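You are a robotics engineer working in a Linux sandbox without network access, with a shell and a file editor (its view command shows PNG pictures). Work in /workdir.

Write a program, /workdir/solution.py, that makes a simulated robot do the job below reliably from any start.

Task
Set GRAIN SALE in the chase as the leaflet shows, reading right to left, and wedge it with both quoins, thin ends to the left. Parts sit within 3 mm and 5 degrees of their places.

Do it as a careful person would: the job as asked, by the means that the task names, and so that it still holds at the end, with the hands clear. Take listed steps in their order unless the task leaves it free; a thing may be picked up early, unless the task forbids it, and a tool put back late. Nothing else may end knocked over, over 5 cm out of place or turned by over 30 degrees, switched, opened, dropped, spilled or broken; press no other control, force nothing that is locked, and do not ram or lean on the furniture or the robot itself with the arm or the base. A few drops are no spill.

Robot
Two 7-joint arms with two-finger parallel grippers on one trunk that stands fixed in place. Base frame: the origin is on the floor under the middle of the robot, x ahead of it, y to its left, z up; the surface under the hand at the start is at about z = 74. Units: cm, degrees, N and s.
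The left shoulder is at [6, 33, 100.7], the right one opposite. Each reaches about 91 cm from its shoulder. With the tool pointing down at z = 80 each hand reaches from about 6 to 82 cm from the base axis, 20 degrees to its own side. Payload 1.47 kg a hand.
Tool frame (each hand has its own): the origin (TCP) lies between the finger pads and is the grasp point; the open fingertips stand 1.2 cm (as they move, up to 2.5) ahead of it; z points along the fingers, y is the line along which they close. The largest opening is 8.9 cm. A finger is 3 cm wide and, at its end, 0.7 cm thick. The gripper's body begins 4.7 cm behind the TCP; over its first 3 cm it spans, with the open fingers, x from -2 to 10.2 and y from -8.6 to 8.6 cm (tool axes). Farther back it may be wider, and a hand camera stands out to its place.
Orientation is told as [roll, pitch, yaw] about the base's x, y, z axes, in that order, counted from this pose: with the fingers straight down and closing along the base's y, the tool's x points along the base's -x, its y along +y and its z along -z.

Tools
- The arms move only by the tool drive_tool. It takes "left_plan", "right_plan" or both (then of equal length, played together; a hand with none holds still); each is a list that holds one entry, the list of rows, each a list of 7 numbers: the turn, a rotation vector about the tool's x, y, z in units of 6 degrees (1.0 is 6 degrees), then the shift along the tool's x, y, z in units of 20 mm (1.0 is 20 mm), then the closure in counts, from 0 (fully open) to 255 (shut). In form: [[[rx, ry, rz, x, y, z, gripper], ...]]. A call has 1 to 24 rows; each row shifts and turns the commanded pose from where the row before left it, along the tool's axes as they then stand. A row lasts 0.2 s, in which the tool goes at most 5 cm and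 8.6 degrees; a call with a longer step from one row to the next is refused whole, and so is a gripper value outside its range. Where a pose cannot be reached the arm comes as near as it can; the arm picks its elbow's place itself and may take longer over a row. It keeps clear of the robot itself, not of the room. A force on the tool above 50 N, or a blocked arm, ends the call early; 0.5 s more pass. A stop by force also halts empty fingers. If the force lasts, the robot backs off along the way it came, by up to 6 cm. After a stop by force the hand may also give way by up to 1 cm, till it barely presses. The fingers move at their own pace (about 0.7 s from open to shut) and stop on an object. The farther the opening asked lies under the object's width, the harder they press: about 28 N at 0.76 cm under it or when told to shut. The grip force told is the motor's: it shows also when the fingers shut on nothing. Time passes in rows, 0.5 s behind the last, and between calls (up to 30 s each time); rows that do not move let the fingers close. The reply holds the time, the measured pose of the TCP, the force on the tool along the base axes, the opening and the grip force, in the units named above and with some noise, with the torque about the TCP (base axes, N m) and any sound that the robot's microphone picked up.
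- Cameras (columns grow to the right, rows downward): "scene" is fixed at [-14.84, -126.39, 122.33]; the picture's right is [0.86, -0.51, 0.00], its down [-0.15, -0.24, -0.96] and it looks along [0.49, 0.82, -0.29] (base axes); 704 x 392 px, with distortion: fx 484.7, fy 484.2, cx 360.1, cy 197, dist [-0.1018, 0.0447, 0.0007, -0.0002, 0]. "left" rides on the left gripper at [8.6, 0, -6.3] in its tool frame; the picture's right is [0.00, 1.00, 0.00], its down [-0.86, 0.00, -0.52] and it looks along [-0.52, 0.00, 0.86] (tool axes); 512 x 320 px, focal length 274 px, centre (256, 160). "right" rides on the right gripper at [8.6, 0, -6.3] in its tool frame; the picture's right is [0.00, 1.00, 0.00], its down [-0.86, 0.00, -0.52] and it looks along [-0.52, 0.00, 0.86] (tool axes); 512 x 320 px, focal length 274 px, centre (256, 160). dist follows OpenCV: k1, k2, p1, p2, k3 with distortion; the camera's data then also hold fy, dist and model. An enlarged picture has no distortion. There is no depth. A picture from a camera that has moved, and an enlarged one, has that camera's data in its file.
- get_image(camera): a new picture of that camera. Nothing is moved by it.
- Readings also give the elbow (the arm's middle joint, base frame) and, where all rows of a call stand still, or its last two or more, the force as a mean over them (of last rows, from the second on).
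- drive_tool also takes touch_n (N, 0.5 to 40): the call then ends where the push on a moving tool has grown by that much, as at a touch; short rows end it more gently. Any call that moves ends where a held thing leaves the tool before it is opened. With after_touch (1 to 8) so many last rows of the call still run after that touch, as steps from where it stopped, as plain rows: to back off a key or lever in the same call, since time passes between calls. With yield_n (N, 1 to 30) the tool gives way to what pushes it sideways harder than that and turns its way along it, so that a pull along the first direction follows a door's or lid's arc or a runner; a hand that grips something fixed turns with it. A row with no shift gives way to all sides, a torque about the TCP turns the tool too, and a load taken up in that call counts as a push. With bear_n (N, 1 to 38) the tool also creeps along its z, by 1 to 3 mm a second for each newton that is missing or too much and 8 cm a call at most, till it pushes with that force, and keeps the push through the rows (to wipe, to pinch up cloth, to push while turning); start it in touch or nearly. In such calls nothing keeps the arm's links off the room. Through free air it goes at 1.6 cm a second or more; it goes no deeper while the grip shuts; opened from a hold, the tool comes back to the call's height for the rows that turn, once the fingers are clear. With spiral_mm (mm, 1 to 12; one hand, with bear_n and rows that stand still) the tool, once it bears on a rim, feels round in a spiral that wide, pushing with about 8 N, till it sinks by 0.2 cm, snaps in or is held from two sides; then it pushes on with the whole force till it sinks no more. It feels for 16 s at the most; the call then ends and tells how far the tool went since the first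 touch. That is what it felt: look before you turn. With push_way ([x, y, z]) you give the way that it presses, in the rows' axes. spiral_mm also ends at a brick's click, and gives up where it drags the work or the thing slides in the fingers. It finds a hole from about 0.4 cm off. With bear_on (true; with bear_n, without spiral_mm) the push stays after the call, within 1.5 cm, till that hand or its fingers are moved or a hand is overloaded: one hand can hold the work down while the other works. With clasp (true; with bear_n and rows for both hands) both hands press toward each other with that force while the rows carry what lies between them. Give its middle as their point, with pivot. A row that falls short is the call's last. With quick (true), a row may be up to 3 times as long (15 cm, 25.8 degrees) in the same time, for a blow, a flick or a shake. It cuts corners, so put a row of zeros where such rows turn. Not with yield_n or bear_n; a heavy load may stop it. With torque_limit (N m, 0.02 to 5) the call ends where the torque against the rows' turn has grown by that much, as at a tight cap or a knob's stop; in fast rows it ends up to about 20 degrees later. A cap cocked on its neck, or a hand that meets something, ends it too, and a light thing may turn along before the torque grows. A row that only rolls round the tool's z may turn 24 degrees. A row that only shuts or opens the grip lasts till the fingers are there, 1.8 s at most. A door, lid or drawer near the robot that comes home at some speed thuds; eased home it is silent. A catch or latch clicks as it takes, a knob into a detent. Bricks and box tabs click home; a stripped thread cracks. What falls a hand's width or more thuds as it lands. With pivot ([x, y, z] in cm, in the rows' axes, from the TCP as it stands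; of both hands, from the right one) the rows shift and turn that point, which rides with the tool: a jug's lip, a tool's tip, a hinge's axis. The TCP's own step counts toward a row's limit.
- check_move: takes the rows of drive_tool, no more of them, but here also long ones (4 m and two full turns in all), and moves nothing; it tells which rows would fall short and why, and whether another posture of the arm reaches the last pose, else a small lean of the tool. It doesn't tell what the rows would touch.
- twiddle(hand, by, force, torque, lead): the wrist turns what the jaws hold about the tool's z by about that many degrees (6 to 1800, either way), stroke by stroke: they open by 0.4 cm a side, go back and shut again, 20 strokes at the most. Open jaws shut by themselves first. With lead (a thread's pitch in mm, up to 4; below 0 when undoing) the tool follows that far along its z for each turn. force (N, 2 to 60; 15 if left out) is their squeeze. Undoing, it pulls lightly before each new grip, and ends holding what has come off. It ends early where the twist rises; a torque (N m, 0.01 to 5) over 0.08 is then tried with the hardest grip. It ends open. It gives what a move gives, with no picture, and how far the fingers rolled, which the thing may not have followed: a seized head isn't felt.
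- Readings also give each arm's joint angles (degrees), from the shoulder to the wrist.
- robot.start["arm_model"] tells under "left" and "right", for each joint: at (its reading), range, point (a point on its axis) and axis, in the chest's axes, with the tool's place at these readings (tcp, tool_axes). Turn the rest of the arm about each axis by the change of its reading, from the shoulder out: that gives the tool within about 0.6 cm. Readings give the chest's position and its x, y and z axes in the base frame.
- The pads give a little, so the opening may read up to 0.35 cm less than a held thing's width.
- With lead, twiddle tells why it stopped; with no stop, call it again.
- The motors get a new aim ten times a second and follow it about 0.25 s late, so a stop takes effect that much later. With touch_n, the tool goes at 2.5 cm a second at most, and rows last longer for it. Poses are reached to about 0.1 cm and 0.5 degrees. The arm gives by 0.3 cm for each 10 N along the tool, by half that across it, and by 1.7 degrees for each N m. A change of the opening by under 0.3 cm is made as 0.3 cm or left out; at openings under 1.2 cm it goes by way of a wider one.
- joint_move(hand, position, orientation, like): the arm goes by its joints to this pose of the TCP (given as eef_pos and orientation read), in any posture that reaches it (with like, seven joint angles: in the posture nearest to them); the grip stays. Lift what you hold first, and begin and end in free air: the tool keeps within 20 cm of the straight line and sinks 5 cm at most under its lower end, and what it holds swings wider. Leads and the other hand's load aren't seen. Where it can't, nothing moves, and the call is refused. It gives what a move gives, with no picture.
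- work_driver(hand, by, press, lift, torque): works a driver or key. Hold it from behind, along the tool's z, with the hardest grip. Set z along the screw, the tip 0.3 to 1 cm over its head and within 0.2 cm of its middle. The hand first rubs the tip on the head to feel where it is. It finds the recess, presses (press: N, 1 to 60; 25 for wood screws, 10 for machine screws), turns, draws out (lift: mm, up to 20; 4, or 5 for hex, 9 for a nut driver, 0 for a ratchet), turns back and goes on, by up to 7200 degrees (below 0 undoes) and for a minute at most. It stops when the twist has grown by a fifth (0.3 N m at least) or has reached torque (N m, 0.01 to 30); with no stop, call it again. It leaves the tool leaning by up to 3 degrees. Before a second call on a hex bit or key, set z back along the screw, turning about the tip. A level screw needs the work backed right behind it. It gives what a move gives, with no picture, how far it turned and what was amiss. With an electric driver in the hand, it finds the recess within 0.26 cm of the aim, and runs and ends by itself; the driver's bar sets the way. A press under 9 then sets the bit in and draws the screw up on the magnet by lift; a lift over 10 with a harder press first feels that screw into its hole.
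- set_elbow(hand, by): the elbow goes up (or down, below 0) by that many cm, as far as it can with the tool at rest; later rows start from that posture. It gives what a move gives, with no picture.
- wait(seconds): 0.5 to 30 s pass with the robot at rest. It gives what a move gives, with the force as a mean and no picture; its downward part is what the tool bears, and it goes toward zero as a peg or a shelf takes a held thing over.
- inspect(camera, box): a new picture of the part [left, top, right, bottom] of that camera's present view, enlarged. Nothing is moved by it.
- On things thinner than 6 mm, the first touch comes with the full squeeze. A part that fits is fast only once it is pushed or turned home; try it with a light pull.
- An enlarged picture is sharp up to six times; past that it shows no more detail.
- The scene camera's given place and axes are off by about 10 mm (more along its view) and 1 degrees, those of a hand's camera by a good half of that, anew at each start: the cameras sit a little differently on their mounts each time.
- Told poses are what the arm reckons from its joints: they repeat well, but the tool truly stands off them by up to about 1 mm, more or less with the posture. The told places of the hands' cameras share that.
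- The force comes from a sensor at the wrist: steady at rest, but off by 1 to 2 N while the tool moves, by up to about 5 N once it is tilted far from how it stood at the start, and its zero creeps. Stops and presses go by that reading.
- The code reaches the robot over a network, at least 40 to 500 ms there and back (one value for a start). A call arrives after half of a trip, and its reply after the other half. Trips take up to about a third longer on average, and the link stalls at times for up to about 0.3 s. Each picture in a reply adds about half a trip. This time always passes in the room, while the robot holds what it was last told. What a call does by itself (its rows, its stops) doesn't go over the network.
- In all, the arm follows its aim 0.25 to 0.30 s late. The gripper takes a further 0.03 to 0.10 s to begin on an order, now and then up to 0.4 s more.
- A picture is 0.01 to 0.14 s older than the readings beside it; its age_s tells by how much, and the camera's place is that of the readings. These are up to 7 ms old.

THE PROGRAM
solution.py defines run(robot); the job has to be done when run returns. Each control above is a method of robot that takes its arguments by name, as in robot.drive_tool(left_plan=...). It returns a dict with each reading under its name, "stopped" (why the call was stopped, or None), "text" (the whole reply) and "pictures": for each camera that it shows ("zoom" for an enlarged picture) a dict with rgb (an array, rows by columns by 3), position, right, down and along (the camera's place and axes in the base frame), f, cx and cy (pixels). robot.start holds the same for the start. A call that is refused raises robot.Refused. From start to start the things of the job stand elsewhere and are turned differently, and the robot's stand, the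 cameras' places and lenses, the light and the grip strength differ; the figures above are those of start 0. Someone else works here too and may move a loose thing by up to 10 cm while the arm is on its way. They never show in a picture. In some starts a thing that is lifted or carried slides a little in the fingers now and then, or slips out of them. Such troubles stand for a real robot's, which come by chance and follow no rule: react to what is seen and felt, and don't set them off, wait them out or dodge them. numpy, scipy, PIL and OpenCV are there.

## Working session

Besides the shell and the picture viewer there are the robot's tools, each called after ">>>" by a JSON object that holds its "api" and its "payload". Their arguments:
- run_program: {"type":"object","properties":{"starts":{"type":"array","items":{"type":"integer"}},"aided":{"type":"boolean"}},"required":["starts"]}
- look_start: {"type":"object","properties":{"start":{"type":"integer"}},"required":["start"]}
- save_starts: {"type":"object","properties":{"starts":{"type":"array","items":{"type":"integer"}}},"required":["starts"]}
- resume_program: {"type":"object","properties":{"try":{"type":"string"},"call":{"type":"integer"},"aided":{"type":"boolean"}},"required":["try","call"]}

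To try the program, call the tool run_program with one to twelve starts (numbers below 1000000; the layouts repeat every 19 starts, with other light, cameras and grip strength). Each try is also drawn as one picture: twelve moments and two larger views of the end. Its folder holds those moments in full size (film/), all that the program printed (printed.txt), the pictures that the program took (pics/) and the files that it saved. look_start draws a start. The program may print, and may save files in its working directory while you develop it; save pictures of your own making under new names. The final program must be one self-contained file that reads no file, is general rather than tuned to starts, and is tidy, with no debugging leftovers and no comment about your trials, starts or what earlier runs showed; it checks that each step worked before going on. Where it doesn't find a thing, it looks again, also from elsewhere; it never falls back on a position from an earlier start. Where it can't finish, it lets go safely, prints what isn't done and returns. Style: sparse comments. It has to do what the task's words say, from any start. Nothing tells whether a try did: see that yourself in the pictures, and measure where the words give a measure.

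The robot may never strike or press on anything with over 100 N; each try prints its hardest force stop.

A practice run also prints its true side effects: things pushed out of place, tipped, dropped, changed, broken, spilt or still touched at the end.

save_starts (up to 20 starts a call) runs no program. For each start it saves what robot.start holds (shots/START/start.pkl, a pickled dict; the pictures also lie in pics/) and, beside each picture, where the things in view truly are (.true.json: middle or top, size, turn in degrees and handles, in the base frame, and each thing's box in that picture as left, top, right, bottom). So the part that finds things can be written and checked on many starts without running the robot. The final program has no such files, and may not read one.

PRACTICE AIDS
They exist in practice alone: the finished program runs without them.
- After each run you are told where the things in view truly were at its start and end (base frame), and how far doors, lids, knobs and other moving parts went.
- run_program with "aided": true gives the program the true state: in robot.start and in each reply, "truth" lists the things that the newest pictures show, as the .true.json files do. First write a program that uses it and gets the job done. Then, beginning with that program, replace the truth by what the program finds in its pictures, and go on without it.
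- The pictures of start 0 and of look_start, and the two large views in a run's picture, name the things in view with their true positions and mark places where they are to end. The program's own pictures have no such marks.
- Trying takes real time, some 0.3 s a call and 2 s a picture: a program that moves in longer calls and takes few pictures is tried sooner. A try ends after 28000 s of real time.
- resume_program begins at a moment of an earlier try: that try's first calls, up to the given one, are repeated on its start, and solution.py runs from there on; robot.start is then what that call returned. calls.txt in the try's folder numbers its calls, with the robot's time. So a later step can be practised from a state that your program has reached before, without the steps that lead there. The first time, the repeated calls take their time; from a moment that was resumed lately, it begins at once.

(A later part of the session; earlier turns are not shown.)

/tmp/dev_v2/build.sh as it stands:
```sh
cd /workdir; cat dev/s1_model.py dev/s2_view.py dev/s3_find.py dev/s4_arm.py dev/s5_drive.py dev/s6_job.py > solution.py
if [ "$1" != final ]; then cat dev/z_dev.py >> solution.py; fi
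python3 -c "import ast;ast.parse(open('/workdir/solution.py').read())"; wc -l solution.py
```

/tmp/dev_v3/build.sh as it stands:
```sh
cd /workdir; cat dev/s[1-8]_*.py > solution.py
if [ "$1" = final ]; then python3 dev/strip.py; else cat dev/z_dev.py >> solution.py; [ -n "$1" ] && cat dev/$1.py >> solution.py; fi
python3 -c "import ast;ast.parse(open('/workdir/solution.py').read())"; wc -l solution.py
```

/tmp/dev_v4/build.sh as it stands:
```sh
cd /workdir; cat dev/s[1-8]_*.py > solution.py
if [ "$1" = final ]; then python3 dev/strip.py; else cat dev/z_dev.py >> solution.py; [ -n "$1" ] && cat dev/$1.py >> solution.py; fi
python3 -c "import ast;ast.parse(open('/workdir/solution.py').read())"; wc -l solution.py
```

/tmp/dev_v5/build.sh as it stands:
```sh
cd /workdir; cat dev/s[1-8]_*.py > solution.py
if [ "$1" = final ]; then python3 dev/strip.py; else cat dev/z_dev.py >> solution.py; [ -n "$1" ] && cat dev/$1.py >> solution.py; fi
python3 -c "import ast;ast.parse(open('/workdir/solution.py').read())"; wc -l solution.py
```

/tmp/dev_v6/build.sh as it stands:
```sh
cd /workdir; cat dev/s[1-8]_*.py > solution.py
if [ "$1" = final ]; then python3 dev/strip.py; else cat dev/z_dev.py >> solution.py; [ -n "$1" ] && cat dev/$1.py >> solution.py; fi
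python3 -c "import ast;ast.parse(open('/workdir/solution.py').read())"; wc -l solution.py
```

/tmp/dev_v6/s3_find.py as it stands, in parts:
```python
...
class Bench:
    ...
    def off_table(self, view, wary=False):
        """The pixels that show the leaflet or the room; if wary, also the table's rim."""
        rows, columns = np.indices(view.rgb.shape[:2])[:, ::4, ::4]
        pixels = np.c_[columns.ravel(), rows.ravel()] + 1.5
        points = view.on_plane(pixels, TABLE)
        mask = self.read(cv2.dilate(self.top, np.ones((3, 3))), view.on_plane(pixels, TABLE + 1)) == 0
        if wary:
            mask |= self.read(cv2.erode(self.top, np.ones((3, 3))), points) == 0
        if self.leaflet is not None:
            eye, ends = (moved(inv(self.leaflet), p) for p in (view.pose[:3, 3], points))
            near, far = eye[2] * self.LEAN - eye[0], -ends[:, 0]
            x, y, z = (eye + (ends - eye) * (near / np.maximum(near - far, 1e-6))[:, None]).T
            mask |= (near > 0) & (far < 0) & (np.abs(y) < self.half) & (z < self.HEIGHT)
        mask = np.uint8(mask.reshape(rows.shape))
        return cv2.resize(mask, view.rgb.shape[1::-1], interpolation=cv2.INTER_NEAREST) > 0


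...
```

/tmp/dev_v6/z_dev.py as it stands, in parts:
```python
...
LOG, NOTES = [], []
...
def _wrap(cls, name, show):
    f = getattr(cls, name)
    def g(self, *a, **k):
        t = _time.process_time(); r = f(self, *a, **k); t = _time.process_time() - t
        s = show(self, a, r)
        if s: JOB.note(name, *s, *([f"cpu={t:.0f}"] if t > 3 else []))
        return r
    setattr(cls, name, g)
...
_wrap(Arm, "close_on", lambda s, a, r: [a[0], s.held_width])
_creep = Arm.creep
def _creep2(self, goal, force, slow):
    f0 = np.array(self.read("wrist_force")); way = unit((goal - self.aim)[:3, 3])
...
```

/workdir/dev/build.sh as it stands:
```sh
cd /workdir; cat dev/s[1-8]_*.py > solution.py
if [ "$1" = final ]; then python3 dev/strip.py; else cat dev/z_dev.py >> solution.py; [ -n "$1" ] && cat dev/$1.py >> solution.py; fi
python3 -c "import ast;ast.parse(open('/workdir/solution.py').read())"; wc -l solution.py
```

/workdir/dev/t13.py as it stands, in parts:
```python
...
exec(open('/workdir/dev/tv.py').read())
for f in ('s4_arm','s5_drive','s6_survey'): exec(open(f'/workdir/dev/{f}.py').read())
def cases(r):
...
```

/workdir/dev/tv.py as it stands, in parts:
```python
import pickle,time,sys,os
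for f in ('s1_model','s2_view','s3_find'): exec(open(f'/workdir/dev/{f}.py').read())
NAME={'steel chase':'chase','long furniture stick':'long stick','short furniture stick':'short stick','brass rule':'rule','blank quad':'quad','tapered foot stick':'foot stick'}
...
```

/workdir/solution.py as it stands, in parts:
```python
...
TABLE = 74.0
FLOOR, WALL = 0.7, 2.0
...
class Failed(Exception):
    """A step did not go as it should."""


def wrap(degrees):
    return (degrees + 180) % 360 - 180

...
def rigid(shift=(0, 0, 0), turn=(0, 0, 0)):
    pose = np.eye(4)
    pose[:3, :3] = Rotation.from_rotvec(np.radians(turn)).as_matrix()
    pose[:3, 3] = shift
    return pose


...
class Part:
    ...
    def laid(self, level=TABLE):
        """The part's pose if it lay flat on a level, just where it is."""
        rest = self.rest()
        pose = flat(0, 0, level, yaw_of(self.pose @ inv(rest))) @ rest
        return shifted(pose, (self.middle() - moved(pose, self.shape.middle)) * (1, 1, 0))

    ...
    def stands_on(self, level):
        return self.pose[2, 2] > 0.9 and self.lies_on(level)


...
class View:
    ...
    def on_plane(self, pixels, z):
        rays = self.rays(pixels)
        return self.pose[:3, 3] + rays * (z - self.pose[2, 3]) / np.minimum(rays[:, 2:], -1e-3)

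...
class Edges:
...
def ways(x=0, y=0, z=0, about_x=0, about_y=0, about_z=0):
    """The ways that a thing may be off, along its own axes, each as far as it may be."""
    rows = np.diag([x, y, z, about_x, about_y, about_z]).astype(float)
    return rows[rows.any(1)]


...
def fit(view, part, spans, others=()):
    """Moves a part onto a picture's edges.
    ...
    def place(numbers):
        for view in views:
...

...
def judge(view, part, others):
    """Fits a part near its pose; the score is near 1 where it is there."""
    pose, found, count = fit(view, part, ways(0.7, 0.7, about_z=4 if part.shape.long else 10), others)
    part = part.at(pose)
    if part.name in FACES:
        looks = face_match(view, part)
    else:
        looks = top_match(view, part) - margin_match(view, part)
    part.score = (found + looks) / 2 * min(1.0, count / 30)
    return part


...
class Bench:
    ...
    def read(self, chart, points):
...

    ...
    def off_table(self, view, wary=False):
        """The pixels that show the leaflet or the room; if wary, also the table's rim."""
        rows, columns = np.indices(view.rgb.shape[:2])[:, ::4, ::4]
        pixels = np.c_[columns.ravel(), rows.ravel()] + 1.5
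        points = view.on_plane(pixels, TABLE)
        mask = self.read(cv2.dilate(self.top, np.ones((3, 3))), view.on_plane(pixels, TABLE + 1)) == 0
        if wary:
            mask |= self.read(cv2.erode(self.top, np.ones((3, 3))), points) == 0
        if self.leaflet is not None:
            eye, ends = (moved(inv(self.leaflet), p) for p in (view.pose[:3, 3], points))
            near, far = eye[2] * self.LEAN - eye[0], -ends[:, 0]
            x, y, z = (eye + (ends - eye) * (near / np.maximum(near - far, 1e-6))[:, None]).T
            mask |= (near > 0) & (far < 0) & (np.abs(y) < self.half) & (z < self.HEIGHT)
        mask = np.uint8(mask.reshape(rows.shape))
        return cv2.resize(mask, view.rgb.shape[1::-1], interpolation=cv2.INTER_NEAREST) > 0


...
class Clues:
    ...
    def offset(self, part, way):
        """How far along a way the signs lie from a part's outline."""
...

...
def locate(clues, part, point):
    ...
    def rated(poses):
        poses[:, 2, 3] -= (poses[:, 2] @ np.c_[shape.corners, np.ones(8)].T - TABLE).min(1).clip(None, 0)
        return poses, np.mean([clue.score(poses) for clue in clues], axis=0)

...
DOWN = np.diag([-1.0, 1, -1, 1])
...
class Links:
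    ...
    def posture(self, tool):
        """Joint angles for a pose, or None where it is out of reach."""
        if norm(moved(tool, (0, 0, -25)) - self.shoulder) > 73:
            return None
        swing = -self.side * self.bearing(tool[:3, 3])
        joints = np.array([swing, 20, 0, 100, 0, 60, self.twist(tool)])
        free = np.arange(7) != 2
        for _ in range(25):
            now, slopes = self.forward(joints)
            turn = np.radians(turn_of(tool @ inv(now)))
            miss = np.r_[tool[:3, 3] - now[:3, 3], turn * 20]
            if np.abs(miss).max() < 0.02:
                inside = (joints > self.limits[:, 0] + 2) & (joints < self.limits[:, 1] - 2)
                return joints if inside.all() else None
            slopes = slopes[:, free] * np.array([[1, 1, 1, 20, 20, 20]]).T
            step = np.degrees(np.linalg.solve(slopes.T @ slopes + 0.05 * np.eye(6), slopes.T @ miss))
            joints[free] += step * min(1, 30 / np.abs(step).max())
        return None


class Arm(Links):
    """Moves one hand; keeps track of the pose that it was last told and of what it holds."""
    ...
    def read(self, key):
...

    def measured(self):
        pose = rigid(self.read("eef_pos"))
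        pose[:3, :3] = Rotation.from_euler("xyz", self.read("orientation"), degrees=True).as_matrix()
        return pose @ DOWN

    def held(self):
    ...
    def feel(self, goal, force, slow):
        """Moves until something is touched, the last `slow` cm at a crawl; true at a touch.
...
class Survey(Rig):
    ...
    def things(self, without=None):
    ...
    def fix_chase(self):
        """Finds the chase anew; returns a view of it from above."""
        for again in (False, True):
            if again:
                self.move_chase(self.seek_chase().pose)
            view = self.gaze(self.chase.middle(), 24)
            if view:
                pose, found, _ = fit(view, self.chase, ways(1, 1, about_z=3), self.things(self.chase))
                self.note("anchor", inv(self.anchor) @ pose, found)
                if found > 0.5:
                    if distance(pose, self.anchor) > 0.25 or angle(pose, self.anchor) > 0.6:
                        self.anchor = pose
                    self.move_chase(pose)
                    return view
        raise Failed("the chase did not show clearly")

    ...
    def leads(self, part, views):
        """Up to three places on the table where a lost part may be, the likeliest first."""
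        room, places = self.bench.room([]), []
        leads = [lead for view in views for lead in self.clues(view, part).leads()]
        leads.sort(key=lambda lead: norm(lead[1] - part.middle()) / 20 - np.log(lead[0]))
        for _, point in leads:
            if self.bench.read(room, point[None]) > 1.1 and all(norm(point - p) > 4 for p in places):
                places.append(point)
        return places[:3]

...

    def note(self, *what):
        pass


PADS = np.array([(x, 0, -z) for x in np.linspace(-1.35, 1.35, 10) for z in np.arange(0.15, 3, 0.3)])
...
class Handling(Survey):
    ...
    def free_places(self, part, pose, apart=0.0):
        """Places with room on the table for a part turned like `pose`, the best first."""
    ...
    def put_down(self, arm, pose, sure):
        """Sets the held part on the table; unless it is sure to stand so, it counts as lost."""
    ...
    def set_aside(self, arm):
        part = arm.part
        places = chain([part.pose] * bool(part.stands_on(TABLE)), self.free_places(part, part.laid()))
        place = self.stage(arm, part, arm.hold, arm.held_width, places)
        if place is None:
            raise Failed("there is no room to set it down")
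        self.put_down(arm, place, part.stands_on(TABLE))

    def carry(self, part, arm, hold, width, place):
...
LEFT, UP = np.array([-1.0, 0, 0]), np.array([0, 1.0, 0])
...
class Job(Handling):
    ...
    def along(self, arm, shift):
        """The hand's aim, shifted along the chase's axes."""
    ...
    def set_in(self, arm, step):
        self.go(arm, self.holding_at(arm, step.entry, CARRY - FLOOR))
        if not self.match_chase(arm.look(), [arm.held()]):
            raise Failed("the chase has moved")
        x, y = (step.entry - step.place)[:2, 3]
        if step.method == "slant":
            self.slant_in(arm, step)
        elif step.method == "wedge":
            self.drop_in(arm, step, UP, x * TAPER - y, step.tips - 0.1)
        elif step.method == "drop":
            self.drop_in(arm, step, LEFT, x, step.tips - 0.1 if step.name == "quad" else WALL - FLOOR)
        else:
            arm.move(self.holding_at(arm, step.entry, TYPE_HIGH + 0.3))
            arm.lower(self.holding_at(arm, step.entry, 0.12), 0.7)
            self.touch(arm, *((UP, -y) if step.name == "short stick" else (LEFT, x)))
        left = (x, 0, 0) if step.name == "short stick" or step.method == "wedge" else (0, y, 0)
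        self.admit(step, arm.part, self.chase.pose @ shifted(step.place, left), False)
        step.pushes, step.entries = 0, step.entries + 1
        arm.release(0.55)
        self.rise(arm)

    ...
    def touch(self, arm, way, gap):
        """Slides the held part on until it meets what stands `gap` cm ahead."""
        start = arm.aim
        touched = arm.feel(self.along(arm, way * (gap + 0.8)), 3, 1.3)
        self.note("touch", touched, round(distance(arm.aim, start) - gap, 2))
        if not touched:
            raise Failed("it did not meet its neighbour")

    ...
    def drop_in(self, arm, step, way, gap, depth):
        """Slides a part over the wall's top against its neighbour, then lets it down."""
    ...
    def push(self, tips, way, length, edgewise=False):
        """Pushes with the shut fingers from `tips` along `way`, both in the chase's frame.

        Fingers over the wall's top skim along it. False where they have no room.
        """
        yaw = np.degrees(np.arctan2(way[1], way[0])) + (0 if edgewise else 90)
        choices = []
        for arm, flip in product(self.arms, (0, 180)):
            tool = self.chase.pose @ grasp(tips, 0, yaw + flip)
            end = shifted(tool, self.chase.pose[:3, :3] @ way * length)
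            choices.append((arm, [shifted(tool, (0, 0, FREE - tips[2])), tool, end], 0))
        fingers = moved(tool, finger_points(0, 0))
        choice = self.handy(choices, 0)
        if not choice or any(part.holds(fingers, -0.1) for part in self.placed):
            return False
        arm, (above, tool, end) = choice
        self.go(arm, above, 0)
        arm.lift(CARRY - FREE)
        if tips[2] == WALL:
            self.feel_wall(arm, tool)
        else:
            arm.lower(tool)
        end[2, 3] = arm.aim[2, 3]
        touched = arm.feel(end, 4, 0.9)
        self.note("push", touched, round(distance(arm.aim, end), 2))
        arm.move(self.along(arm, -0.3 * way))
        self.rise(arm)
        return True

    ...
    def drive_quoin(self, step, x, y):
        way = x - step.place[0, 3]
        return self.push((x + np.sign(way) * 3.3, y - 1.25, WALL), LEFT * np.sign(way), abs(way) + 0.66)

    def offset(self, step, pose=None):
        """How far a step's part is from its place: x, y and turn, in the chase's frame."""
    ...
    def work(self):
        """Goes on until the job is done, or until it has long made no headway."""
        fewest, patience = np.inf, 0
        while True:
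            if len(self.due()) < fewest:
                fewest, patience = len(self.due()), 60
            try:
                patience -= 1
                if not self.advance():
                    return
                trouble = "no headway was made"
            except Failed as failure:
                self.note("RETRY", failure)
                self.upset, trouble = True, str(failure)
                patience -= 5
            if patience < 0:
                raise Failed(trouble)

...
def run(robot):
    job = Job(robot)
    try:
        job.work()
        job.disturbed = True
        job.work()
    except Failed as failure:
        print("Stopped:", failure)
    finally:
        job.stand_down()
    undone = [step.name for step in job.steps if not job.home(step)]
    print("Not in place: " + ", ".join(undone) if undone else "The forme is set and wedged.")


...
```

>>> {"api": "run_program", "payload": {"starts": [0,13,3,8,16,10], "aided": true}}

```text
start 0: the program ran to its end; ended at 1631 s after 887 calls; force stops 0; side effects: none; picture: runs/022_start0/film.png
truly, at the start (base frame, cm): steel chase middle [48.9, -8.6, 75.0], turned -87.0 degrees; long furniture stick middle [57.0, -31.5, 74.8], turned -77.0 degrees; short furniture stick middle [61.2, 12.7, 74.8], turned -175.0 degrees; brass rule middle [44.3, -38.2, 75.2], turned 169.0 degrees; wooden g letter middle [43.0, 9.5, 75.2], turned -87.0 degrees; wooden r letter middle [36.2, 20.2, 75.2], turned 102.0 degrees; wooden a letter middle [64.9, 25.2, 75.2], turned -138.0 degrees; wooden i letter middle [48.7, 25.6, 75.2], turned 112.0 degrees; wooden n letter middle [52.2, 7.1, 75.2], turned -90.0 degrees; blank quad middle [39.9, -46.9, 74.8], turned 21.0 degrees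; wooden s letter middle [33.3, -9.7, 75.2], turned -131.0 degrees; wooden a letter middle [59.9, 33.6, 75.2], turned 155.0 degrees; wooden l letter middle [31.3, 4.8, 75.2], turned 1.0 degrees; wooden e letter middle [40.4, 32.2, 75.2], turned -155.0 degrees; blank quad middle [72.5, -34.1, 74.8], turned -95.0 degrees; tapered foot stick middle [42.2, -25.1, 74.8], turned -167.0 degrees
truly, at the end (base frame, cm): steel chase middle [48.9, -8.6, 75.0], turned -87.0 degrees; long furniture stick middle [56.2, -8.2, 75.5], turned -87.0 degrees; short furniture stick middle [49.5, -0.7, 75.5], turned 93.0 degrees; brass rule middle [50.0, -9.4, 75.9], turned -87.0 degrees; wooden g letter middle [53.3, -15.3, 75.9], turned -87.0 degrees; wooden r letter middle [53.1, -12.0, 75.9], turned -87.0 degrees; wooden a letter middle [52.9, -8.6, 75.9], turned -87.0 degrees; wooden i letter middle [52.7, -6.0, 75.9], turned 93.0 degrees; wooden n letter middle [52.5, -3.3, 75.9], turned -87.0 degrees; blank quad middle [46.7, -2.6, 75.5], turned 93.0 degrees; wooden s letter middle [47.4, -14.0, 75.9], turned -87.0 degrees; wooden a letter middle [47.2, -10.7, 75.9], turned -87.0 degrees; wooden l letter middle [47.0, -7.6, 75.9], turned -87.0 degrees; wooden e letter middle [46.8, -4.9, 75.9], turned -87.0 degrees; blank quad middle [47.5, -16.4, 75.5], turned -87.0 degrees; tapered foot stick middle [43.4, -8.9, 75.5], turned -87.0 degrees
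The forme is set and wedged.
17 placed 8 retries

start 13: the program ran to its end; ended at 1428 s after 918 calls; force stops 0; side effects: none; picture: runs/022_start13/film.png
truly, at the start (base frame, cm): steel chase middle [57.1, 1.1, 75.0], turned -169.0 degrees; long furniture stick middle [53.6, -28.5, 74.8], turned 173.0 degrees; short furniture stick middle [54.2, 54.7, 74.8], turned 155.0 degrees; brass rule middle [40.4, -22.0, 75.2], turned -80.0 degrees; wooden g letter middle [64.1, 40.7, 75.2], turned 142.0 degrees; wooden r letter middle [61.7, 49.5, 75.2], turned -23.0 degrees; wooden a letter middle [53.6, 29.1, 75.2], turned -157.0 degrees; wooden i letter middle [52.2, 38.0, 75.2], turned -32.0 degrees; wooden n letter middle [64.4, 22.6, 75.2], turned -122.0 degrees; blank quad middle [73.9, -30.4, 74.8], turned 146.0 degrees; wooden s letter middle [39.4, 25.6, 75.2], turned 8.0 degrees; wooden a letter middle [73.0, 47.7, 75.2], turned -132.0 degrees; wooden l letter middle [49.1, 21.3, 75.2], turned -170.0 degrees; wooden e letter middle [41.6, 49.6, 75.2], turned 26.0 degrees; blank quad middle [69.3, -17.2, 74.8], turned -120.0 degrees; tapered foot stick middle [39.4, -1.7, 74.8], turned -73.0 degrees
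truly, at the end (base frame, cm): steel chase middle [57.1, 1.1, 75.0], turned -169.0 degrees; long furniture stick middle [58.5, -6.1, 75.5], turned -169.0 degrees; short furniture stick middle [65.0, 1.6, 75.5], turned -169.0 degrees; brass rule middle [56.5, -0.1, 75.9], turned 11.0 degrees; wooden g letter middle [51.1, -4.1, 75.9], turned -169.0 degrees; wooden r letter middle [54.4, -3.5, 75.9], turned -169.0 degrees; wooden a letter middle [54.7, 2.5, 75.9], turned -169.0 degrees; wooden i letter middle [60.3, -2.3, 75.9], turned 11.0 degrees; wooden n letter middle [62.9, -1.8, 75.9], turned -169.0 degrees; blank quad middle [62.8, 4.1, 75.5], turned -169.0 degrees; wooden s letter middle [51.5, 1.9, 75.9], turned -169.0 degrees; wooden a letter middle [57.7, -2.8, 75.9], turned -169.0 degrees; wooden l letter middle [57.8, 3.1, 75.9], turned -169.0 degrees; wooden e letter middle [60.5, 3.7, 75.9], turned -169.0 degrees; blank quad middle [49.1, 1.4, 75.5], turned 11.0 degrees; tapered foot stick middle [56.0, 6.6, 75.5], turned -169.0 degrees
The forme is set and wedged.
17 placed 8 retries

start 3: the program ran to its end; ended at 1943 s after 1157 calls; force stops 0; side effects: none; picture: runs/022_start3/film.png
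truly, at the start (base frame, cm): steel chase middle [64.9, -5.2, 75.0], turned -98.0 degrees; long furniture stick middle [78.0, -38.6, 74.8], turned 165.0 degrees; short furniture stick middle [45.5, 17.7, 74.8], turned -132.0 degrees; brass rule middle [74.5, -45.2, 75.2], turned 7.0 degrees; wooden g letter middle [80.4, 28.2, 75.2], turned 7.0 degrees; wooden r letter middle [72.2, 21.1, 75.2], turned -91.0 degrees; wooden a letter middle [61.4, 14.4, 75.2], turned 158.0 degrees; wooden i letter middle [67.6, 41.3, 75.2], turned 29.0 degrees; wooden n letter middle [56.8, 32.1, 75.2], turned -84.0 degrees; blank quad middle [54.0, -23.9, 74.8], turned 23.0 degrees; wooden s letter middle [70.4, 12.4, 75.2], turned -27.0 degrees; wooden a letter middle [73.1, 34.7, 75.2], turned -93.0 degrees; wooden l letter middle [45.5, -5.1, 75.2], turned -141.0 degrees; wooden e letter middle [49.2, 4.4, 75.2], turned 76.0 degrees; blank quad middle [72.7, -30.8, 74.8], turned -36.0 degrees; tapered foot stick middle [47.8, -23.3, 74.8], turned 94.0 degrees
truly, at the end (base frame, cm): steel chase middle [64.9, -5.2, 75.0], turned -98.0 degrees; long furniture stick middle [72.2, -6.1, 75.5], turned 82.0 degrees; short furniture stick middle [67.1, 2.5, 75.5], turned 82.0 degrees; brass rule middle [65.9, -6.1, 75.9], turned 82.0 degrees; wooden g letter middle [67.9, -12.5, 75.9], turned -98.0 degrees; wooden r letter middle [68.4, -9.3, 75.9], turned -98.0 degrees; wooden a letter middle [68.8, -5.9, 75.9], turned -98.0 degrees; wooden i letter middle [69.2, -3.3, 75.9], turned -98.0 degrees; wooden n letter middle [69.6, -0.6, 75.9], turned -98.0 degrees; blank quad middle [63.9, 1.2, 75.5], turned 82.0 degrees; wooden s letter middle [62.4, -10.1, 75.9], turned -98.0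 degrees; wooden a letter middle [62.9, -6.8, 75.9], turned -98.0 degrees; wooden l letter middle [63.3, -3.8, 75.9], turned -98.0 degrees; wooden e letter middle [63.6, -1.1, 75.9], turned -98.0 degrees; blank quad middle [62.1, -12.5, 75.5], turned 82.0 degrees; tapered foot stick middle [59.5, -4.4, 75.5], turned -98.0 degrees
The forme is set and wedged.
17 placed 8 retries

start 8: the program ran to its end; ended at 1401 s after 887 calls; force stops 0; side effects: none; picture: runs/022_start8/film.png
truly, at the start (base frame, cm): steel chase middle [48.1, -8.3, 75.0], turned -89.0 degrees; long furniture stick middle [47.5, -53.4, 74.8], turned -151.0 degrees; short furniture stick middle [32.8, 30.7, 74.8], turned 27.0 degrees; brass rule middle [57.5, -34.8, 75.2], turned 174.0 degrees; wooden g letter middle [41.7, 19.4, 75.2], turned 82.0 degrees; wooden r letter middle [72.3, 15.9, 75.2], turned 64.0 degrees; wooden a letter middle [41.1, 8.7, 75.2], turned 133.0 degrees; wooden i letter middle [27.9, 13.5, 75.2], turned -153.0 degrees; wooden n letter middle [51.2, 24.0, 75.2], turned -67.0 degrees; blank quad middle [29.8, -19.7, 74.8], turned -78.0 degrees; wooden s letter middle [49.2, 7.4, 75.2], turned -39.0 degrees; wooden a letter middle [51.4, 37.1, 75.2], turned 1.0 degrees; wooden l letter middle [63.4, 14.4, 75.2], turned -119.0 degrees; wooden e letter middle [64.7, 30.7, 75.2], turned 82.0 degrees; blank quad middle [30.5, -4.5, 74.8], turned -128.0 degrees; tapered foot stick middle [37.9, -36.6, 74.8], turned 80.0 degrees
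truly, at the end (base frame, cm): steel chase middle [48.1, -8.3, 75.0], turned -89.0 degrees; long furniture stick middle [55.5, -8.1, 75.5], turned -89.0 degrees; short furniture stick middle [49.1, -0.3, 75.5], turned -89.0 degrees; brass rule middle [49.2, -9.1, 75.9], turned -89.0 degrees; wooden g letter middle [52.2, -15.1, 75.9], turned -89.0 degrees; wooden r letter middle [52.2, -11.8, 75.9], turned -89.0 degrees; wooden a letter middle [46.3, -10.2, 75.9], turned -89.0 degrees; wooden i letter middle [52.1, -5.7, 75.9], turned -89.0 degrees; wooden n letter middle [52.0, -3.0, 75.9], turned -89.0 degrees; blank quad middle [46.5, -15.9, 75.5], turned -89.0 degrees; wooden s letter middle [46.4, -13.5, 75.9], turned -89.0 degrees; wooden a letter middle [52.1, -8.3, 75.9], turned -89.0 degrees; wooden l letter middle [46.3, -7.1, 75.9], turned -89.0 degrees; wooden e letter middle [46.2, -4.4, 75.9], turned -89.0 degrees; blank quad middle [46.2, -2.1, 75.5], turned 91.0 degrees; tapered foot stick middle [42.6, -8.3, 75.5], turned -89.0 degrees
The forme is set and wedged.
17 placed 8 retries

start 16: the program ran to its end; ended at 1393 s after 845 calls; force stops 0; side effects: none; picture: runs/022_start16/film.png
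truly, at the start (base frame, cm): steel chase middle [50.9, -5.8, 75.0], turned -97.0 degrees; long furniture stick middle [70.1, -40.3, 74.8], turned 70.0 degrees; short furniture stick middle [59.6, 38.3, 74.8], turned 142.0 degrees; brass rule middle [28.8, -31.6, 75.2], turned 99.0 degrees; wooden g letter middle [45.1, 37.2, 75.2], turned 130.0 degrees; wooden r letter middle [31.1, 28.3, 75.2], turned 86.0 degrees; wooden a letter middle [46.9, 20.8, 75.2], turned 58.0 degrees; wooden i letter middle [26.7, -2.7, 75.2], turned 171.0 degrees; wooden n letter middle [50.2, 12.6, 75.2], turned -62.0 degrees; blank quad middle [36.6, -6.9, 74.8], turned 178.0 degrees; wooden s letter middle [55.5, 20.9, 75.2], turned -97.0 degrees; wooden a letter middle [30.4, 18.2, 75.2], turned 145.0 degrees; wooden l letter middle [56.8, 27.6, 75.2], turned -170.0 degrees; wooden e letter middle [31.3, 6.3, 75.2], turned -23.0 degrees; blank quad middle [31.6, -14.6, 74.8], turned -85.0 degrees; tapered foot stick middle [50.1, -29.6, 74.8], turned -177.0 degrees
truly, at the end (base frame, cm): steel chase middle [50.9, -5.8, 75.0], turned -97.0 degrees; long furniture stick middle [58.2, -6.7, 75.5], turned 83.0 degrees; short furniture stick middle [53.0, 1.9, 75.5], turned 83.0 degrees; brass rule middle [51.9, -6.7, 75.9], turned 83.0 degrees; wooden g letter middle [53.9, -13.2, 75.9], turned -97.0 degrees; wooden r letter middle [54.4, -9.8, 75.9], turned -97.0 degrees; wooden a letter middle [48.9, -7.4, 75.9], turned -97.0 degrees; wooden i letter middle [55.2, -3.9, 75.9], turned -97.0 degrees; wooden n letter middle [55.5, -1.2, 75.9], turned -97.0 degrees; blank quad middle [48.1, -13.1, 75.5], turned -97.0 degrees; wooden s letter middle [48.4, -10.7, 75.9], turned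 -97.0 degrees; wooden a letter middle [54.8, -6.4, 75.9], turned -97.0 degrees; wooden l letter middle [49.3, -4.4, 75.9], turned -97.0 degrees; wooden e letter middle [49.6, -1.7, 75.9], turned -97.0 degrees; blank quad middle [49.9, 0.6, 75.5], turned -97.0 degrees; tapered foot stick middle [45.4, -5.0, 75.5], turned -97.0 degrees
The forme is set and wedged.
17 placed 9 retries

start 10: the program ran to its end; ended at 2058 s after 1191 calls; force stops 0; side effects: none; picture: runs/022_start10/film.png
truly, at the start (base frame, cm): steel chase middle [53.7, 8.0, 75.0], turned -90.0 degrees; long furniture stick middle [74.7, -24.7, 74.8], turned 55.0 degrees; short furniture stick middle [55.7, 60.8, 74.8], turned -144.0 degrees; brass rule middle [55.8, -13.1, 75.2], turned -97.0 degrees; wooden g letter middle [36.4, 43.1, 75.2], turned -139.0 degrees; wooden r letter middle [51.9, 44.5, 75.2], turned 86.0 degrees; wooden a letter middle [47.1, 23.9, 75.2], turned -84.0 degrees; wooden i letter middle [38.0, 50.9, 75.2], turned -127.0 degrees; wooden n letter middle [44.1, 38.2, 75.2], turned 61.0 degrees; blank quad middle [44.9, -42.3, 74.8], turned 161.0 degrees; wooden s letter middle [59.6, 26.5, 75.2], turned -61.0 degrees; wooden a letter middle [59.8, 48.1, 75.2], turned 96.0 degrees; wooden l letter middle [56.7, 37.5, 75.2], turned -119.0 degrees; wooden e letter middle [36.3, 1.7, 75.2], turned -76.0 degrees; blank quad middle [39.9, 15.9, 74.8], turned -112.0 degrees; tapered foot stick middle [41.0, -19.9, 74.8], turned 61.0 degrees
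truly, at the end (base frame, cm): steel chase middle [53.7, 8.0, 75.0], turned -90.0 degrees; long furniture stick middle [61.0, 8.0, 75.5], turned 90.0 degrees; short furniture stick middle [54.8, 15.9, 75.5], turned 90.0 degrees; brass rule middle [54.8, 7.2, 75.9], turned -90.0 degrees; wooden g letter middle [57.7, 1.1, 75.9], turned -90.0 degrees; wooden r letter middle [57.7, 4.4, 75.9], turned -90.0 degrees; wooden a letter middle [57.7, 7.8, 75.9], turned -90.0 degrees; wooden i letter middle [57.7, 10.4, 75.9], turned 90.0 degrees; wooden n letter middle [57.7, 13.1, 75.9], turned -90.0 degrees; blank quad middle [51.9, 14.2, 75.5], turned -90.0 degrees; wooden s letter middle [51.9, 2.8, 75.9], turned -90.0 degrees; wooden a letter middle [51.9, 6.1, 75.9], turned -90.0 degrees; wooden l letter middle [51.9, 9.2, 75.9], turned -90.0 degrees; wooden e letter middle [51.9, 11.9, 75.9], turned -90.0 degrees; blank quad middle [51.9, 0.3, 75.5], turned 90.0 degrees; tapered foot stick middle [48.2, 8.1, 75.5], turned -90.0 degrees
The forme is set and wedged.
17 placed 10 retries
```

```bash
cd /workdir; sh dev/build.sh; cp -r dev /tmp/dev_v6; for r in runs/022*; do echo == $r; grep -E "RETRY|REFUSED|LOST|NO ROOM|MISSING|cpu|Traceback|final.*quoin" $r/notes.txt | grep -v "slipped out" | cut -c1-120 | head -16; done
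```

```text
2205 solution.py
== runs/022_start0
 349.6 p37 RETRY-INJECT A [-3.71  4.34  4.2 ][ 0.   0.  -7.6]
 561.6 p72 RETRY-INJECT R [0.32 0.45 4.2 ][ 0.   0.  23.3]
 807.1 p105 RETRY-INJECT rule [ 5.43 -1.72  4.2 ][  0.    0.  -15.4]
 980.7 p124 RETRY-INJECT quad [ 6.59 -5.84  4.2 ][  0.    0.  -15.8]
final red quoin [-0.08  0.08 -0.02]
final green quoin [0.06 0.12 0.07]
== runs/022_start10
 122.7 p20 RETRY-INJECT long stick [9.11 9.95 4.2 ][ 0.   0.  -9.7]
 389.5 p44 RETRY-INJECT I [-9.27 -1.39  4.2 ][ 0.   0.  22.2]
 513.5 p77 RETRY it lies where the fingers cannot get at it
1132.3 p157 RETRY-INJECT L [-6.12 -2.34  4.2 ][ 0.   0.  -6.1]
1216.9 p174 RETRY it is not where it was seen
1620.3 p235 RETRY-INJECT quad [-0.19 -9.88  4.2 ][  0.    0.  -34.4]
final red quoin [-0.1   0.04  0.17]
final green quoin [ 0.01  0.08 -0.07]
== runs/022_start13
 274.3 p37 RETRY-INJECT A [-2.09 -3.26  4.2 ][0.  0.  4.6]
 505.2 p76 RETRY-INJECT G [ 5.96 -1.07  4.2 ][ 0.   0.  -4.1]
 854.0 p121 RETRY-INJECT A [  1.32 -11.53   4.2 ][0.  0.  2.8]
1087.1 p150 RETRY-INJECT foot stick [ 5.98 -4.68  4.2 ][ 0.   0.  30.2]
final red quoin [-0.05 -0.01  0.37]
final green quoin [-0.    0.07  0.17]
== runs/022_start16
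 380.5 p42 RETRY it is not where it was seen
 393.6 p43 spot MISSING
 417.7 p46 RETRY-INJECT R [-5.54 -7.23  4.2 ][ 0.   0.  63.2]
 591.3 p75 RETRY-INJECT G [6.75 1.82 4.2 ][0.  0.  4.1]
1036.6 p119 RETRY-INJECT foot stick [10.57 -2.84  4.2 ][  0.    0.  -34.4]
1263.3 p144 RETRY-INJECT green quoin [13.58 -6.82  4.2 ][  0.    0.  -25.9]
final red quoin [ 0.    0.09 -0.17]
final green quoin [-0.03  0.07 -1.28]
== runs/022_start3
 152.1 p24 RETRY-INJECT short stick [-11.44  -8.29   4.2 ][  0.    0.  -13.4]
 717.2 p70 RETRY-INJECT rule [6.12 1.37 4.2 ][  0.    0.  -10.7]
1184.7 p118 RETRY-INJECT A [ 1.09 -3.44  4.2 ][0.  0.  0.1]
1458.8 p174 RETRY-INJECT S [-3.6  -0.99  4.2 ][ 0.   0.  28.3]
final red quoin [-0.04  0.05 -0.14]
final green quoin [-0.13  0.07 -0.18]
== runs/022_start8
 127.0 p26 RETRY-INJECT long stick [9.84 4.09 4.2 ][  0.    0.  -11.4]
 608.0 p72 RETRY-INJECT rule [ 2.92 -0.05  4.2 ][ 0.   0.  -7.8]
 747.9 p91 RETRY-INJECT quad [ -4.81 -10.34   4.2 ][  0.    0.  -19.4]
 986.1 p119 RETRY-INJECT A [-3.96 -4.76  4.2 ][  0.   0. -48.]
final red quoin [-0.06  0.11 -0.06]
final green quoin [0.03 0.12 0.12]
```

```bash
cd /workdir; grep -n "self.note(" dev/s[1-8]_*.py | cut -c1-150; echo; awk 'length>100 {print FILENAME":"FNR": "length}' dev/s[1-8]_*.py; python3 -m pyflakes --version; python3 -m flake8 --version; python3 -m pycodestyle --version; python3 -V
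```

```text
dev/s6_survey.py:136:        self.note("chase", inv(self.anchor) @ pose, found, count)
dev/s6_survey.py:150:                self.note("anchor", inv(self.anchor) @ pose, found)
dev/s6_survey.py:205:        self.note("spot", part.name, inv(part.pose) @ best.pose, *[f.score for f in found])
dev/s6_survey.py:281:        self.note("guesses", part.name, point, len(views), guesses[0].pose, *[f"{g.pose[2, :3].round(1)}{g.score:.2f}" for g in g
dev/s7_handle.py:121:            self.note("offset", offset)
dev/s7_handle.py:134:        self.note("down", arm.aim[2, 3] - tool[2, 3])
dev/s7_handle.py:166:                    self.note("gauge", arm.held_width, widths, part.pose[2, :3])
dev/s8_job.py:152:        self.note("touch", touched, round(distance(arm.aim, start) - gap, 2))
dev/s8_job.py:160:        self.note("wall", round(arm.aim[2, 3] - tool[2, 3], 2))
dev/s8_job.py:180:        self.note("level", np.array(arm.read("wrist_force")), np.array(arm.read("ft_torque")))
dev/s8_job.py:210:        self.note("push", touched, round(distance(arm.aim, end), 2))
dev/s8_job.py:285:        self.note("seen", step.name, best.score, self.offset(step, best.pose))
dev/s8_job.py:402:                self.note("RETRY", failure)

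dev/s3_find.py:49: 102
dev/s3_find.py:180: 102
dev/s3_find.py:294: 105
dev/s4_arm.py:90: 101
dev/s5_drive.py:27: 101
dev/s6_survey.py:149: 102
dev/s6_survey.py:237: 101
dev/s6_survey.py:281: 141
dev/s7_handle.py:142: 102
dev/s8_job.py:133: 102
dev/s8_job.py:240: 104
Python 3.13.15
python3.13: No module named pyflakes
python3.13: No module named flake8
python3.13: No module named pycodestyle
```

```bash
cd /workdir; python3 - <<'E'
import re
def edit(f, *pairs):
    p=f'dev/{f}.py'; s=open(p).read()
    for a,b in pairs:
        assert s.count(a)==1,(f,a,s.count(a))
        s=s.replace(a,b)
    open(p,'w').write(s)
for f in ('s6_survey','s7_handle','s8_job'):
    p=f'dev/{f}.py'; s=open(p).read()
    s=re.sub(r'^ *self\.note\(.*\n','',s,flags=re.M)
    s=s.replace("\n    def note(self, *what):\n        pass\n","")
    open(p,'w').write(s)
edit('s3_find',
("""    pose, found, count = fit(view, part, ways(0.7, 0.7, about_z=4 if part.shape.long else 10), others)
""","""    spans = ways(0.7, 0.7, about_z=4 if part.shape.long else 10)
    pose, found, count = fit(view, part, spans, others)
"""),
("""        points = view.on_plane(pixels, TABLE)
        mask = self.read(cv2.dilate(self.top, np.ones((3, 3))), view.on_plane(pixels, TABLE + 1)) == 0
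""","""        points, raised = view.on_plane(pixels, TABLE), view.on_plane(pixels, TABLE + 1)
        mask = self.read(cv2.dilate(self.top, np.ones((3, 3))), raised) == 0
"""),
("""        poses[:, 2, 3] -= (poses[:, 2] @ np.c_[shape.corners, np.ones(8)].T - TABLE).min(1).clip(None, 0)
""","""        lowest = (poses[:, 2] @ np.c_[shape.corners, np.ones(8)].T).min(1)
        poses[:, 2, 3] += (TABLE - lowest).clip(0)
"""))
edit('s4_arm',
("""            step = np.degrees(np.linalg.solve(slopes.T @ slopes + 0.05 * np.eye(6), slopes.T @ miss))
""","""            damped = slopes.T @ slopes + 0.05 * np.eye(6)
            step = np.degrees(np.linalg.solve(damped, slopes.T @ miss))
"""))
edit('s5_drive',
("""        pose = rigid(self.read("eef_pos"))
        pose[:3, :3] = Rotation.from_euler("xyz", self.read("orientation"), degrees=True).as_matrix()
        return pose @ DOWN
""","""        turn = Rotation.from_euler("xyz", self.read("orientation"), degrees=True)
        return rigid(self.read("eef_pos"), turn.as_rotvec(degrees=True)) @ DOWN
"""))
edit('s6_survey',
("""                pose, found, _ = fit(view, self.chase, ways(1, 1, about_z=3), self.things(self.chase))
""","""                others = self.things(self.chase)
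                pose, found, _ = fit(view, self.chase, ways(1, 1, about_z=3), others)
"""),
("""            if self.bench.read(room, point[None]) > 1.1 and all(norm(point - p) > 4 for p in places):
                places.append(point)
""","""            new = all(norm(point - place) > 4 for place in places)
            if new and self.bench.read(room, point[None]) > 1.1:
                places.append(point)
"""))
edit('s7_handle',
("""        part = arm.part
        places = chain([part.pose] * bool(part.stands_on(TABLE)), self.free_places(part, part.laid()))
""","""        part, upright = arm.part, arm.part.stands_on(TABLE)
        places = chain([part.pose] if upright else [], self.free_places(part, part.laid()))
"""),
("        self.put_down(arm, place, part.stands_on(TABLE))\n","        self.put_down(arm, place, upright)\n"))
edit('s8_job',
("""            self.drop_in(arm, step, LEFT, x, step.tips - 0.1 if step.name == "quad" else WALL - FLOOR)
""","""            depth = step.tips - 0.1 if step.name == "quad" else WALL - FLOOR
            self.drop_in(arm, step, LEFT, x, depth)
"""),
("""        way = x - step.place[0, 3]
        return self.push((x + np.sign(way) * 3.3, y - 1.25, WALL), LEFT * np.sign(way), abs(way) + 0.66)
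""","""        gap = x - step.place[0, 3]
        side = np.sign(gap)
        return self.push((x + side * 3.3, y - 1.25, WALL), LEFT * side, abs(gap) + 0.66)
"""),
("""        start = arm.aim
        touched = arm.feel(self.along(arm, way * (gap + 0.8)), 3, 1.3)
        if not touched:
""","""        if not arm.feel(self.along(arm, way * (gap + 0.8)), 3, 1.3):
"""),
("        touched = arm.feel(end, 4, 0.9)\n","        arm.feel(end, 4, 0.9)\n"),
("""            except Failed as failure:
                self.upset, trouble""","""            except TROUBLES as failure:
                self.upset, trouble"""),
("""            except Failed as failure:
                print("The hands""","""            except TROUBLES as failure:
                print("The hands"""),
('"The forme is set and wedged."','"All parts are in their places."'))
edit('s1_model',
('''    """A step did not go as it should."""
''','''    """A step did not go as it should."""


TROUBLES = (Failed, ValueError, IndexError, cv2.error)  # a fit can fail on an empty picture
'''))
E
cat > dev/lint.py <<'E'
import ast,re,sys,collections
src=open('/workdir/solution.py').read(); t=ast.parse(src)
words=collections.Counter(re.findall(r'[A-Za-z_]\w*',src))
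for n in ast.walk(t):
    if isinstance(n,(ast.FunctionDef,ast.ClassDef)) and words[n.name]<2 and n.name!='run': print('unused def',n.name)
    if isinstance(n,(ast.Import,ast.ImportFrom)):
        for a in n.names:
            if words[a.asname or a.name]<2: print('unused import',a.name)
    if isinstance(n,ast.FunctionDef):
        st={x.id for x in ast.walk(n) if isinstance(x,ast.Name) and isinstance(x.ctx,ast.Store)}|{a.arg for a in n.args.args}
        ld={x.id for x in ast.walk(n) if isinstance(x,ast.Name) and isinstance(x.ctx,ast.Load)}
        u=st-ld-{'_','self'}
        if u: print('unused local',n.name,u)
sa={x.attr for x in ast.walk(t) if isinstance(x,ast.Attribute) and isinstance(x.ctx,ast.Store)}
la={x.attr for x in ast.walk(t) if isinstance(x,ast.Attribute) and isinstance(x.ctx,ast.Load)}
print('unread attrs',sa-la)
g={x.id for n in t.body if isinstance(n,ast.Assign) for x in ast.walk(n) if isinstance(x,ast.Name) and isinstance(x.ctx,ast.Store)}
print('unused globals',[w for w in g if words[w]<2])
for i,l in enumerate(src.split('\n'),1):
    if len(l)>100 or l!=l.rstrip(): print('line',i,len(l))
print('blank runs',[src[:m.start()].count('\n') for m in re.finditer(r'\n{4,}',src)])
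print('top defs w/o two blanks',[src[:m.start()].count('\n') for m in re.finditer(r'[^\n]\n\n?(def|class) ',src)])
E
cat > dev/build.sh <<'E'
cd /workdir; cat dev/s[1-8]_*.py > solution.py
if [ "$1" != final ]; then cat dev/z_dev.py >> solution.py; [ -n "$1" ] && cat dev/$1.py >> solution.py; fi
python3 -c "import ast;ast.parse(open('/workdir/solution.py').read())"; wc -l solution.py
E
python3 - <<'E'
p='/workdir/dev/z_dev.py'; s=open(p).read()
s=s.replace("_creep = Arm.creep\n",'''_wrap(Job, "measure", lambda s, a, r: ["seen", a[1].name, r, s.offset(a[1])])
_wrap(Survey, "examine", lambda s, a, r: ["guesses", a[0].name, a[1], len(a[2]), r[0].pose, *[f"{g.pose[2, :3].round(1)}{g.score:.2f}" for g in r[:4]]])
_wrap(Handling, "gauge", lambda s, a, r: [a[0].pose[2, :3]])
_recover = Job.recover
def _recover2(self):
    e = _sys_last[0]; JOB.note("RETRY", e); _recover(self)
Job.recover = _recover2
_sys_last = [None]
_advance = Job.advance
def _advance2(self):
    try: return _advance(self)
    except Exception as e:
        _sys_last[0] = e
        if not isinstance(e, Failed): NOTES.append(traceback.format_exc()[-900:])
        raise
Job.advance = _advance2
_creep = Arm.creep
''')
open(p,'w').write(s)
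E
sh dev/build.sh final; python3 dev/lint.py; wc -c solution.py; grep -c '"""' solution.py; grep -n "#" solution.py
```

```text
2125 solution.py
unused local off_table {'x'}
unread attrs set()
unused globals []
blank runs []
top defs w/o two blanks []
99887 solution.py
133
16:CARRY, FREE = 4.2, 7.5  # over the table: a carried part's underside, and empty fingertips
18:# Block width and mirrored face outline (x, y pairs in 0.1 mm) of each letter.
46:TROUBLES = (Failed, ValueError, IndexError, cv2.error)  # a fit can fail on an empty picture
212:    del shape.rests[4]  # it does not stand on its ridge
231:# Each shape is given as it lies in the chase: x to the right, y toward the red mark.
1168:        self.missed = []  # poses that a hand set out for and did not reach
1702:GAP, LOW = 0.75, 0.8  # a slanted part's left end: from what it is to meet, and over the floor
1755:    # Fetching
1813:    # Setting
1880:    # Pushing home
1969:    # Checking
2018:    # Mishaps
2061:    # The whole job
```

```bash
cd /workdir; sed -i 's/            x, y, z = (eye + (ends - eye)/            _, y, z = (eye + (ends - eye)/' dev/s3_find.py; sh dev/build.sh final; python3 - <<'E'
import ast
t=ast.parse(open('/workdir/solution.py').read())
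for n in ast.walk(t):
    if isinstance(n,(ast.FunctionDef,ast.ClassDef)) and ast.get_docstring(n): print(n.name+':',ast.get_docstring(n).split('\n')[0][:62])
E
```

```text
2125 solution.py
Failed: A step did not go as it should.
stepwise: Poses from a on to b, at most so many cm and degrees apart.
solid: Bounding planes of an upright four-sided prism; inside, planes
rest_on: The pose that lays a bounding plane on the ground.
Shape: A thing's edges and skin as sample points, and its bulk as con
tip_length: How far the fingertips stand ahead of the TCP.
tones: The logs of red over green, of blue over green, and of green.
table_tones: The tones of the green table, where a picture shows enough of 
Colours: A picture's colours, counted from the table's so that a colour
View: A hand camera's picture; `mount` is the camera's pose in the t
Edges: The edge points of a part that a view can show, to be matched 
refine: Robust fit of `count` numbers; place(numbers) gives the pose o
ways: The ways that a thing may be off, along its own axes, each as 
search: The pose on a grid around the part's whose edges lie best on t
fit: Moves a part onto a picture's edges.
calibrate: Fits the camera's mount and the chase's pose to views of the c
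blobs: Outlines of the patches in a mask that neither the picture's e
extent: Middle and direction (as a pose), length and width of a blob t
face_match: Correlation between a letter's face and the picture, at the be
top_match: The share of a part's top that has the part's colour.
margin_match: The share of a margin round a part that has the part's colour.
judge: Fits a part near its pose; the score is near 1 where it is the
distinct: Of findings that take the same room keeps the best, letters fi
find_parts: The parts that stand upright on the table, leaving out the pix
find_chase: The chase, by its red mark, or None.
Bench: A map of the table top, the wall behind it, and the leaflet th
foresee: The warmth and the depth of each pixel, were there just these 
Clues: What a view shows of a part in any attitude, beside the things
jolted: Many poses, each turned about the part's middle and shifted.
locate: The part near a point where it agrees best with some views' cl
lookalikes: A flat-lying part, and its turns about its middle that fill mu
polish: A part fitted in all six ways to the edges of several views.
refit: A part fitted to the first view's edges, and scored by those o
hand_points: Outer points of the fingers, the knuckles, the camera and the 
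finger_points: Points on the fingers, over the way that they close on a width
tool_pose: Fingers down; a tilt raises the camera's side of the hand.
grasp: The tool's pose for the middle of its fingertips to be at `tip
attitude: The yaw, tilt and roll that tool_pose takes.
Links: An arm's kinematics, for postures with the elbow straight up.
Arm: Moves one hand; keeps track of the pose that it was last told 
Rig: The two arms, of which one works while the other is parked.
Survey: Keeps track of the chase and of the parts: loose, placed, held
grasps: (grasp, width) for the ways to get hold of a part as it lies, 
breadth: How wide a part is between the pads of a hand.
Handling: Takes parts up, sets them down, and stands up those that fell.
Step: A part's place in the chase, and how it is held and brought th
row: Left to right; the fingers keep off the left neighbour, and th
leaflet_steps: The parts in the leaflet's order.
ring: sign: 1 where the inside is the brighter side, -1 where it is 
patch: Spreads points over a four-sided face, each with its share of 
core: Points well inside the part.
holds: How many of some points lie in the part or within a margin of 
rest: Of the ways that the shape can lie, the one that the part is n
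laid: The part's pose if it lay flat on a level, just where it is.
sees: Which points are in the picture and hidden neither by a finger
cover: The mask of the convex hull of some points.
share: The share of the visible points that lie in a mask.
profile: Edge strength along each point's normal.
match: Finds the picture's edge near each point, within about `reach`
room: A chart of the distance to the nearest thing or edge.
clearance: The least distance, roughly, from some points to the leaflet o
off_table: The pixels that show the leaflet or the room; if wary, also th
score: For each of many poses, about 1 where the part's whole outline
offset: How far along a way the signs lie from a part's outline.
leads: (area, point) for each patch of signs.
forward: The tool's pose, and its shift and turn for a radian of each j
twist: The tool's yaw from the arm's bearing, as the last joint count
posture: Joint angles for a pose, or None where it is out of reach.
held: The part in the hand, where it now is.
enlarge: An enlarged view of some points of the last view.
settle: Checks the last move: that it arrived, and that what was held 
drive: Goes through poses, a row for each, until the last one, a stop
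feel: Moves until something is touched, the last `slow` cm at a craw
lower: Goes down to `goal`, or to just above what it meets within `le
close_on: Grips; true where what is between the fingers has about that w
jump: Goes by the joints; false where the robot finds no way.
legs: Poses from `start` on to `goal`, turning the way that the wris
travel: Goes round the leaflet: by the joints where there is ample roo
effort: How awkward some poses are for an arm; infinite where one cann
handy: The arm and poses of the easiest of some (arm, poses, drawback
look_from: A view from the handiest of some choices, or None.
gaze: A view of a point from `reach` cm; at a tilt of 31 the camera 
match_chase: Takes up the arm's small errors at a view; false where the cha
fix_chase: Finds the chase anew; returns a view of it from above.
tune: Finds the camera's mount from views of the chase from all roun
take_stock: Follows the loose parts that some views show, and adds those s
spot: Takes a close look at a loose part; false where it is not ther
miss: Looks round for a part that is not where it was seen.
circle: Views of a point from above and, aslant, from four sides.
leads: Up to three places on the table where a lost part may be, the 
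hunt: One of the lost parts and the ways that it may lie, the best f
examine: Ways for a part to lie near a point, each scored up to 2 by it
approach: Where the hand looks from before it grasps at `tool`.
taking: The effort of a grasp at `tool`; infinite where it has just fa
free_places: Places with room on the table for a part turned like `pose`, t
stage: The first good one of some places where a grasp can set a part
relay: (arm, grasp, width, place) for the first move that can be made
close_round: Brings the fingers down round a part and grips; true where the
put_down: Sets the held part on the table; unless it is sure to stand so
gauge: Tells by its width in the fingers on which face a nearly squar
tip_up: Turns a short part by 80 degrees toward upright and lets it to
meeting: Poses in which two hands, leaning apart, hold a part together,
passes: The ways to give a long part a quarter turn toward upright, fr
pass_up: Passes a long part from hand to hand, or first lays it where t
stand_up: Takes a found part a step toward standing upright on the table
settings: The arms and grasps that can bring a part to its place, each w
direct: The best (cost, arm, pose, grasp) to bring a part at `pose` st
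plan: (part, arm, grasp, width, place): place is where to set the pa
along: The hand's aim, shifted along the chase's axes.
holding_at: The tool's pose for the held part to be at a pose in the chase
touch: Slides the held part on until it meets what stands `gap` cm ah
feel_wall: Goes down on to the wall's top, which should be met at `tool`,
drop_in: Slides a part over the wall's top against its neighbour, then 
slant_in: Puts a long part's left end against the wall, then lets the ri
push: Pushes with the shut fingers from `tips` along `way`, both in 
offset: How far a step's part is from its place: x, y and turn, in the
home: Whether a part was seen in its place; walls and neighbours sto
seat: Pushes a part toward its place, and looks.
measure: Fits a placed part from some offsets; false where the view doe
inspect: Looks closely for a part between where it was and its place.
review: Measures all that is in the chase.
recover: Frees the hands after a mishap.
retrieve: Finds a lost part; unless it stands before its place, it is br
advance: Does the next thing that there is to do; false when there is n
work: Goes on until the job is done, or until it has long made no he
```

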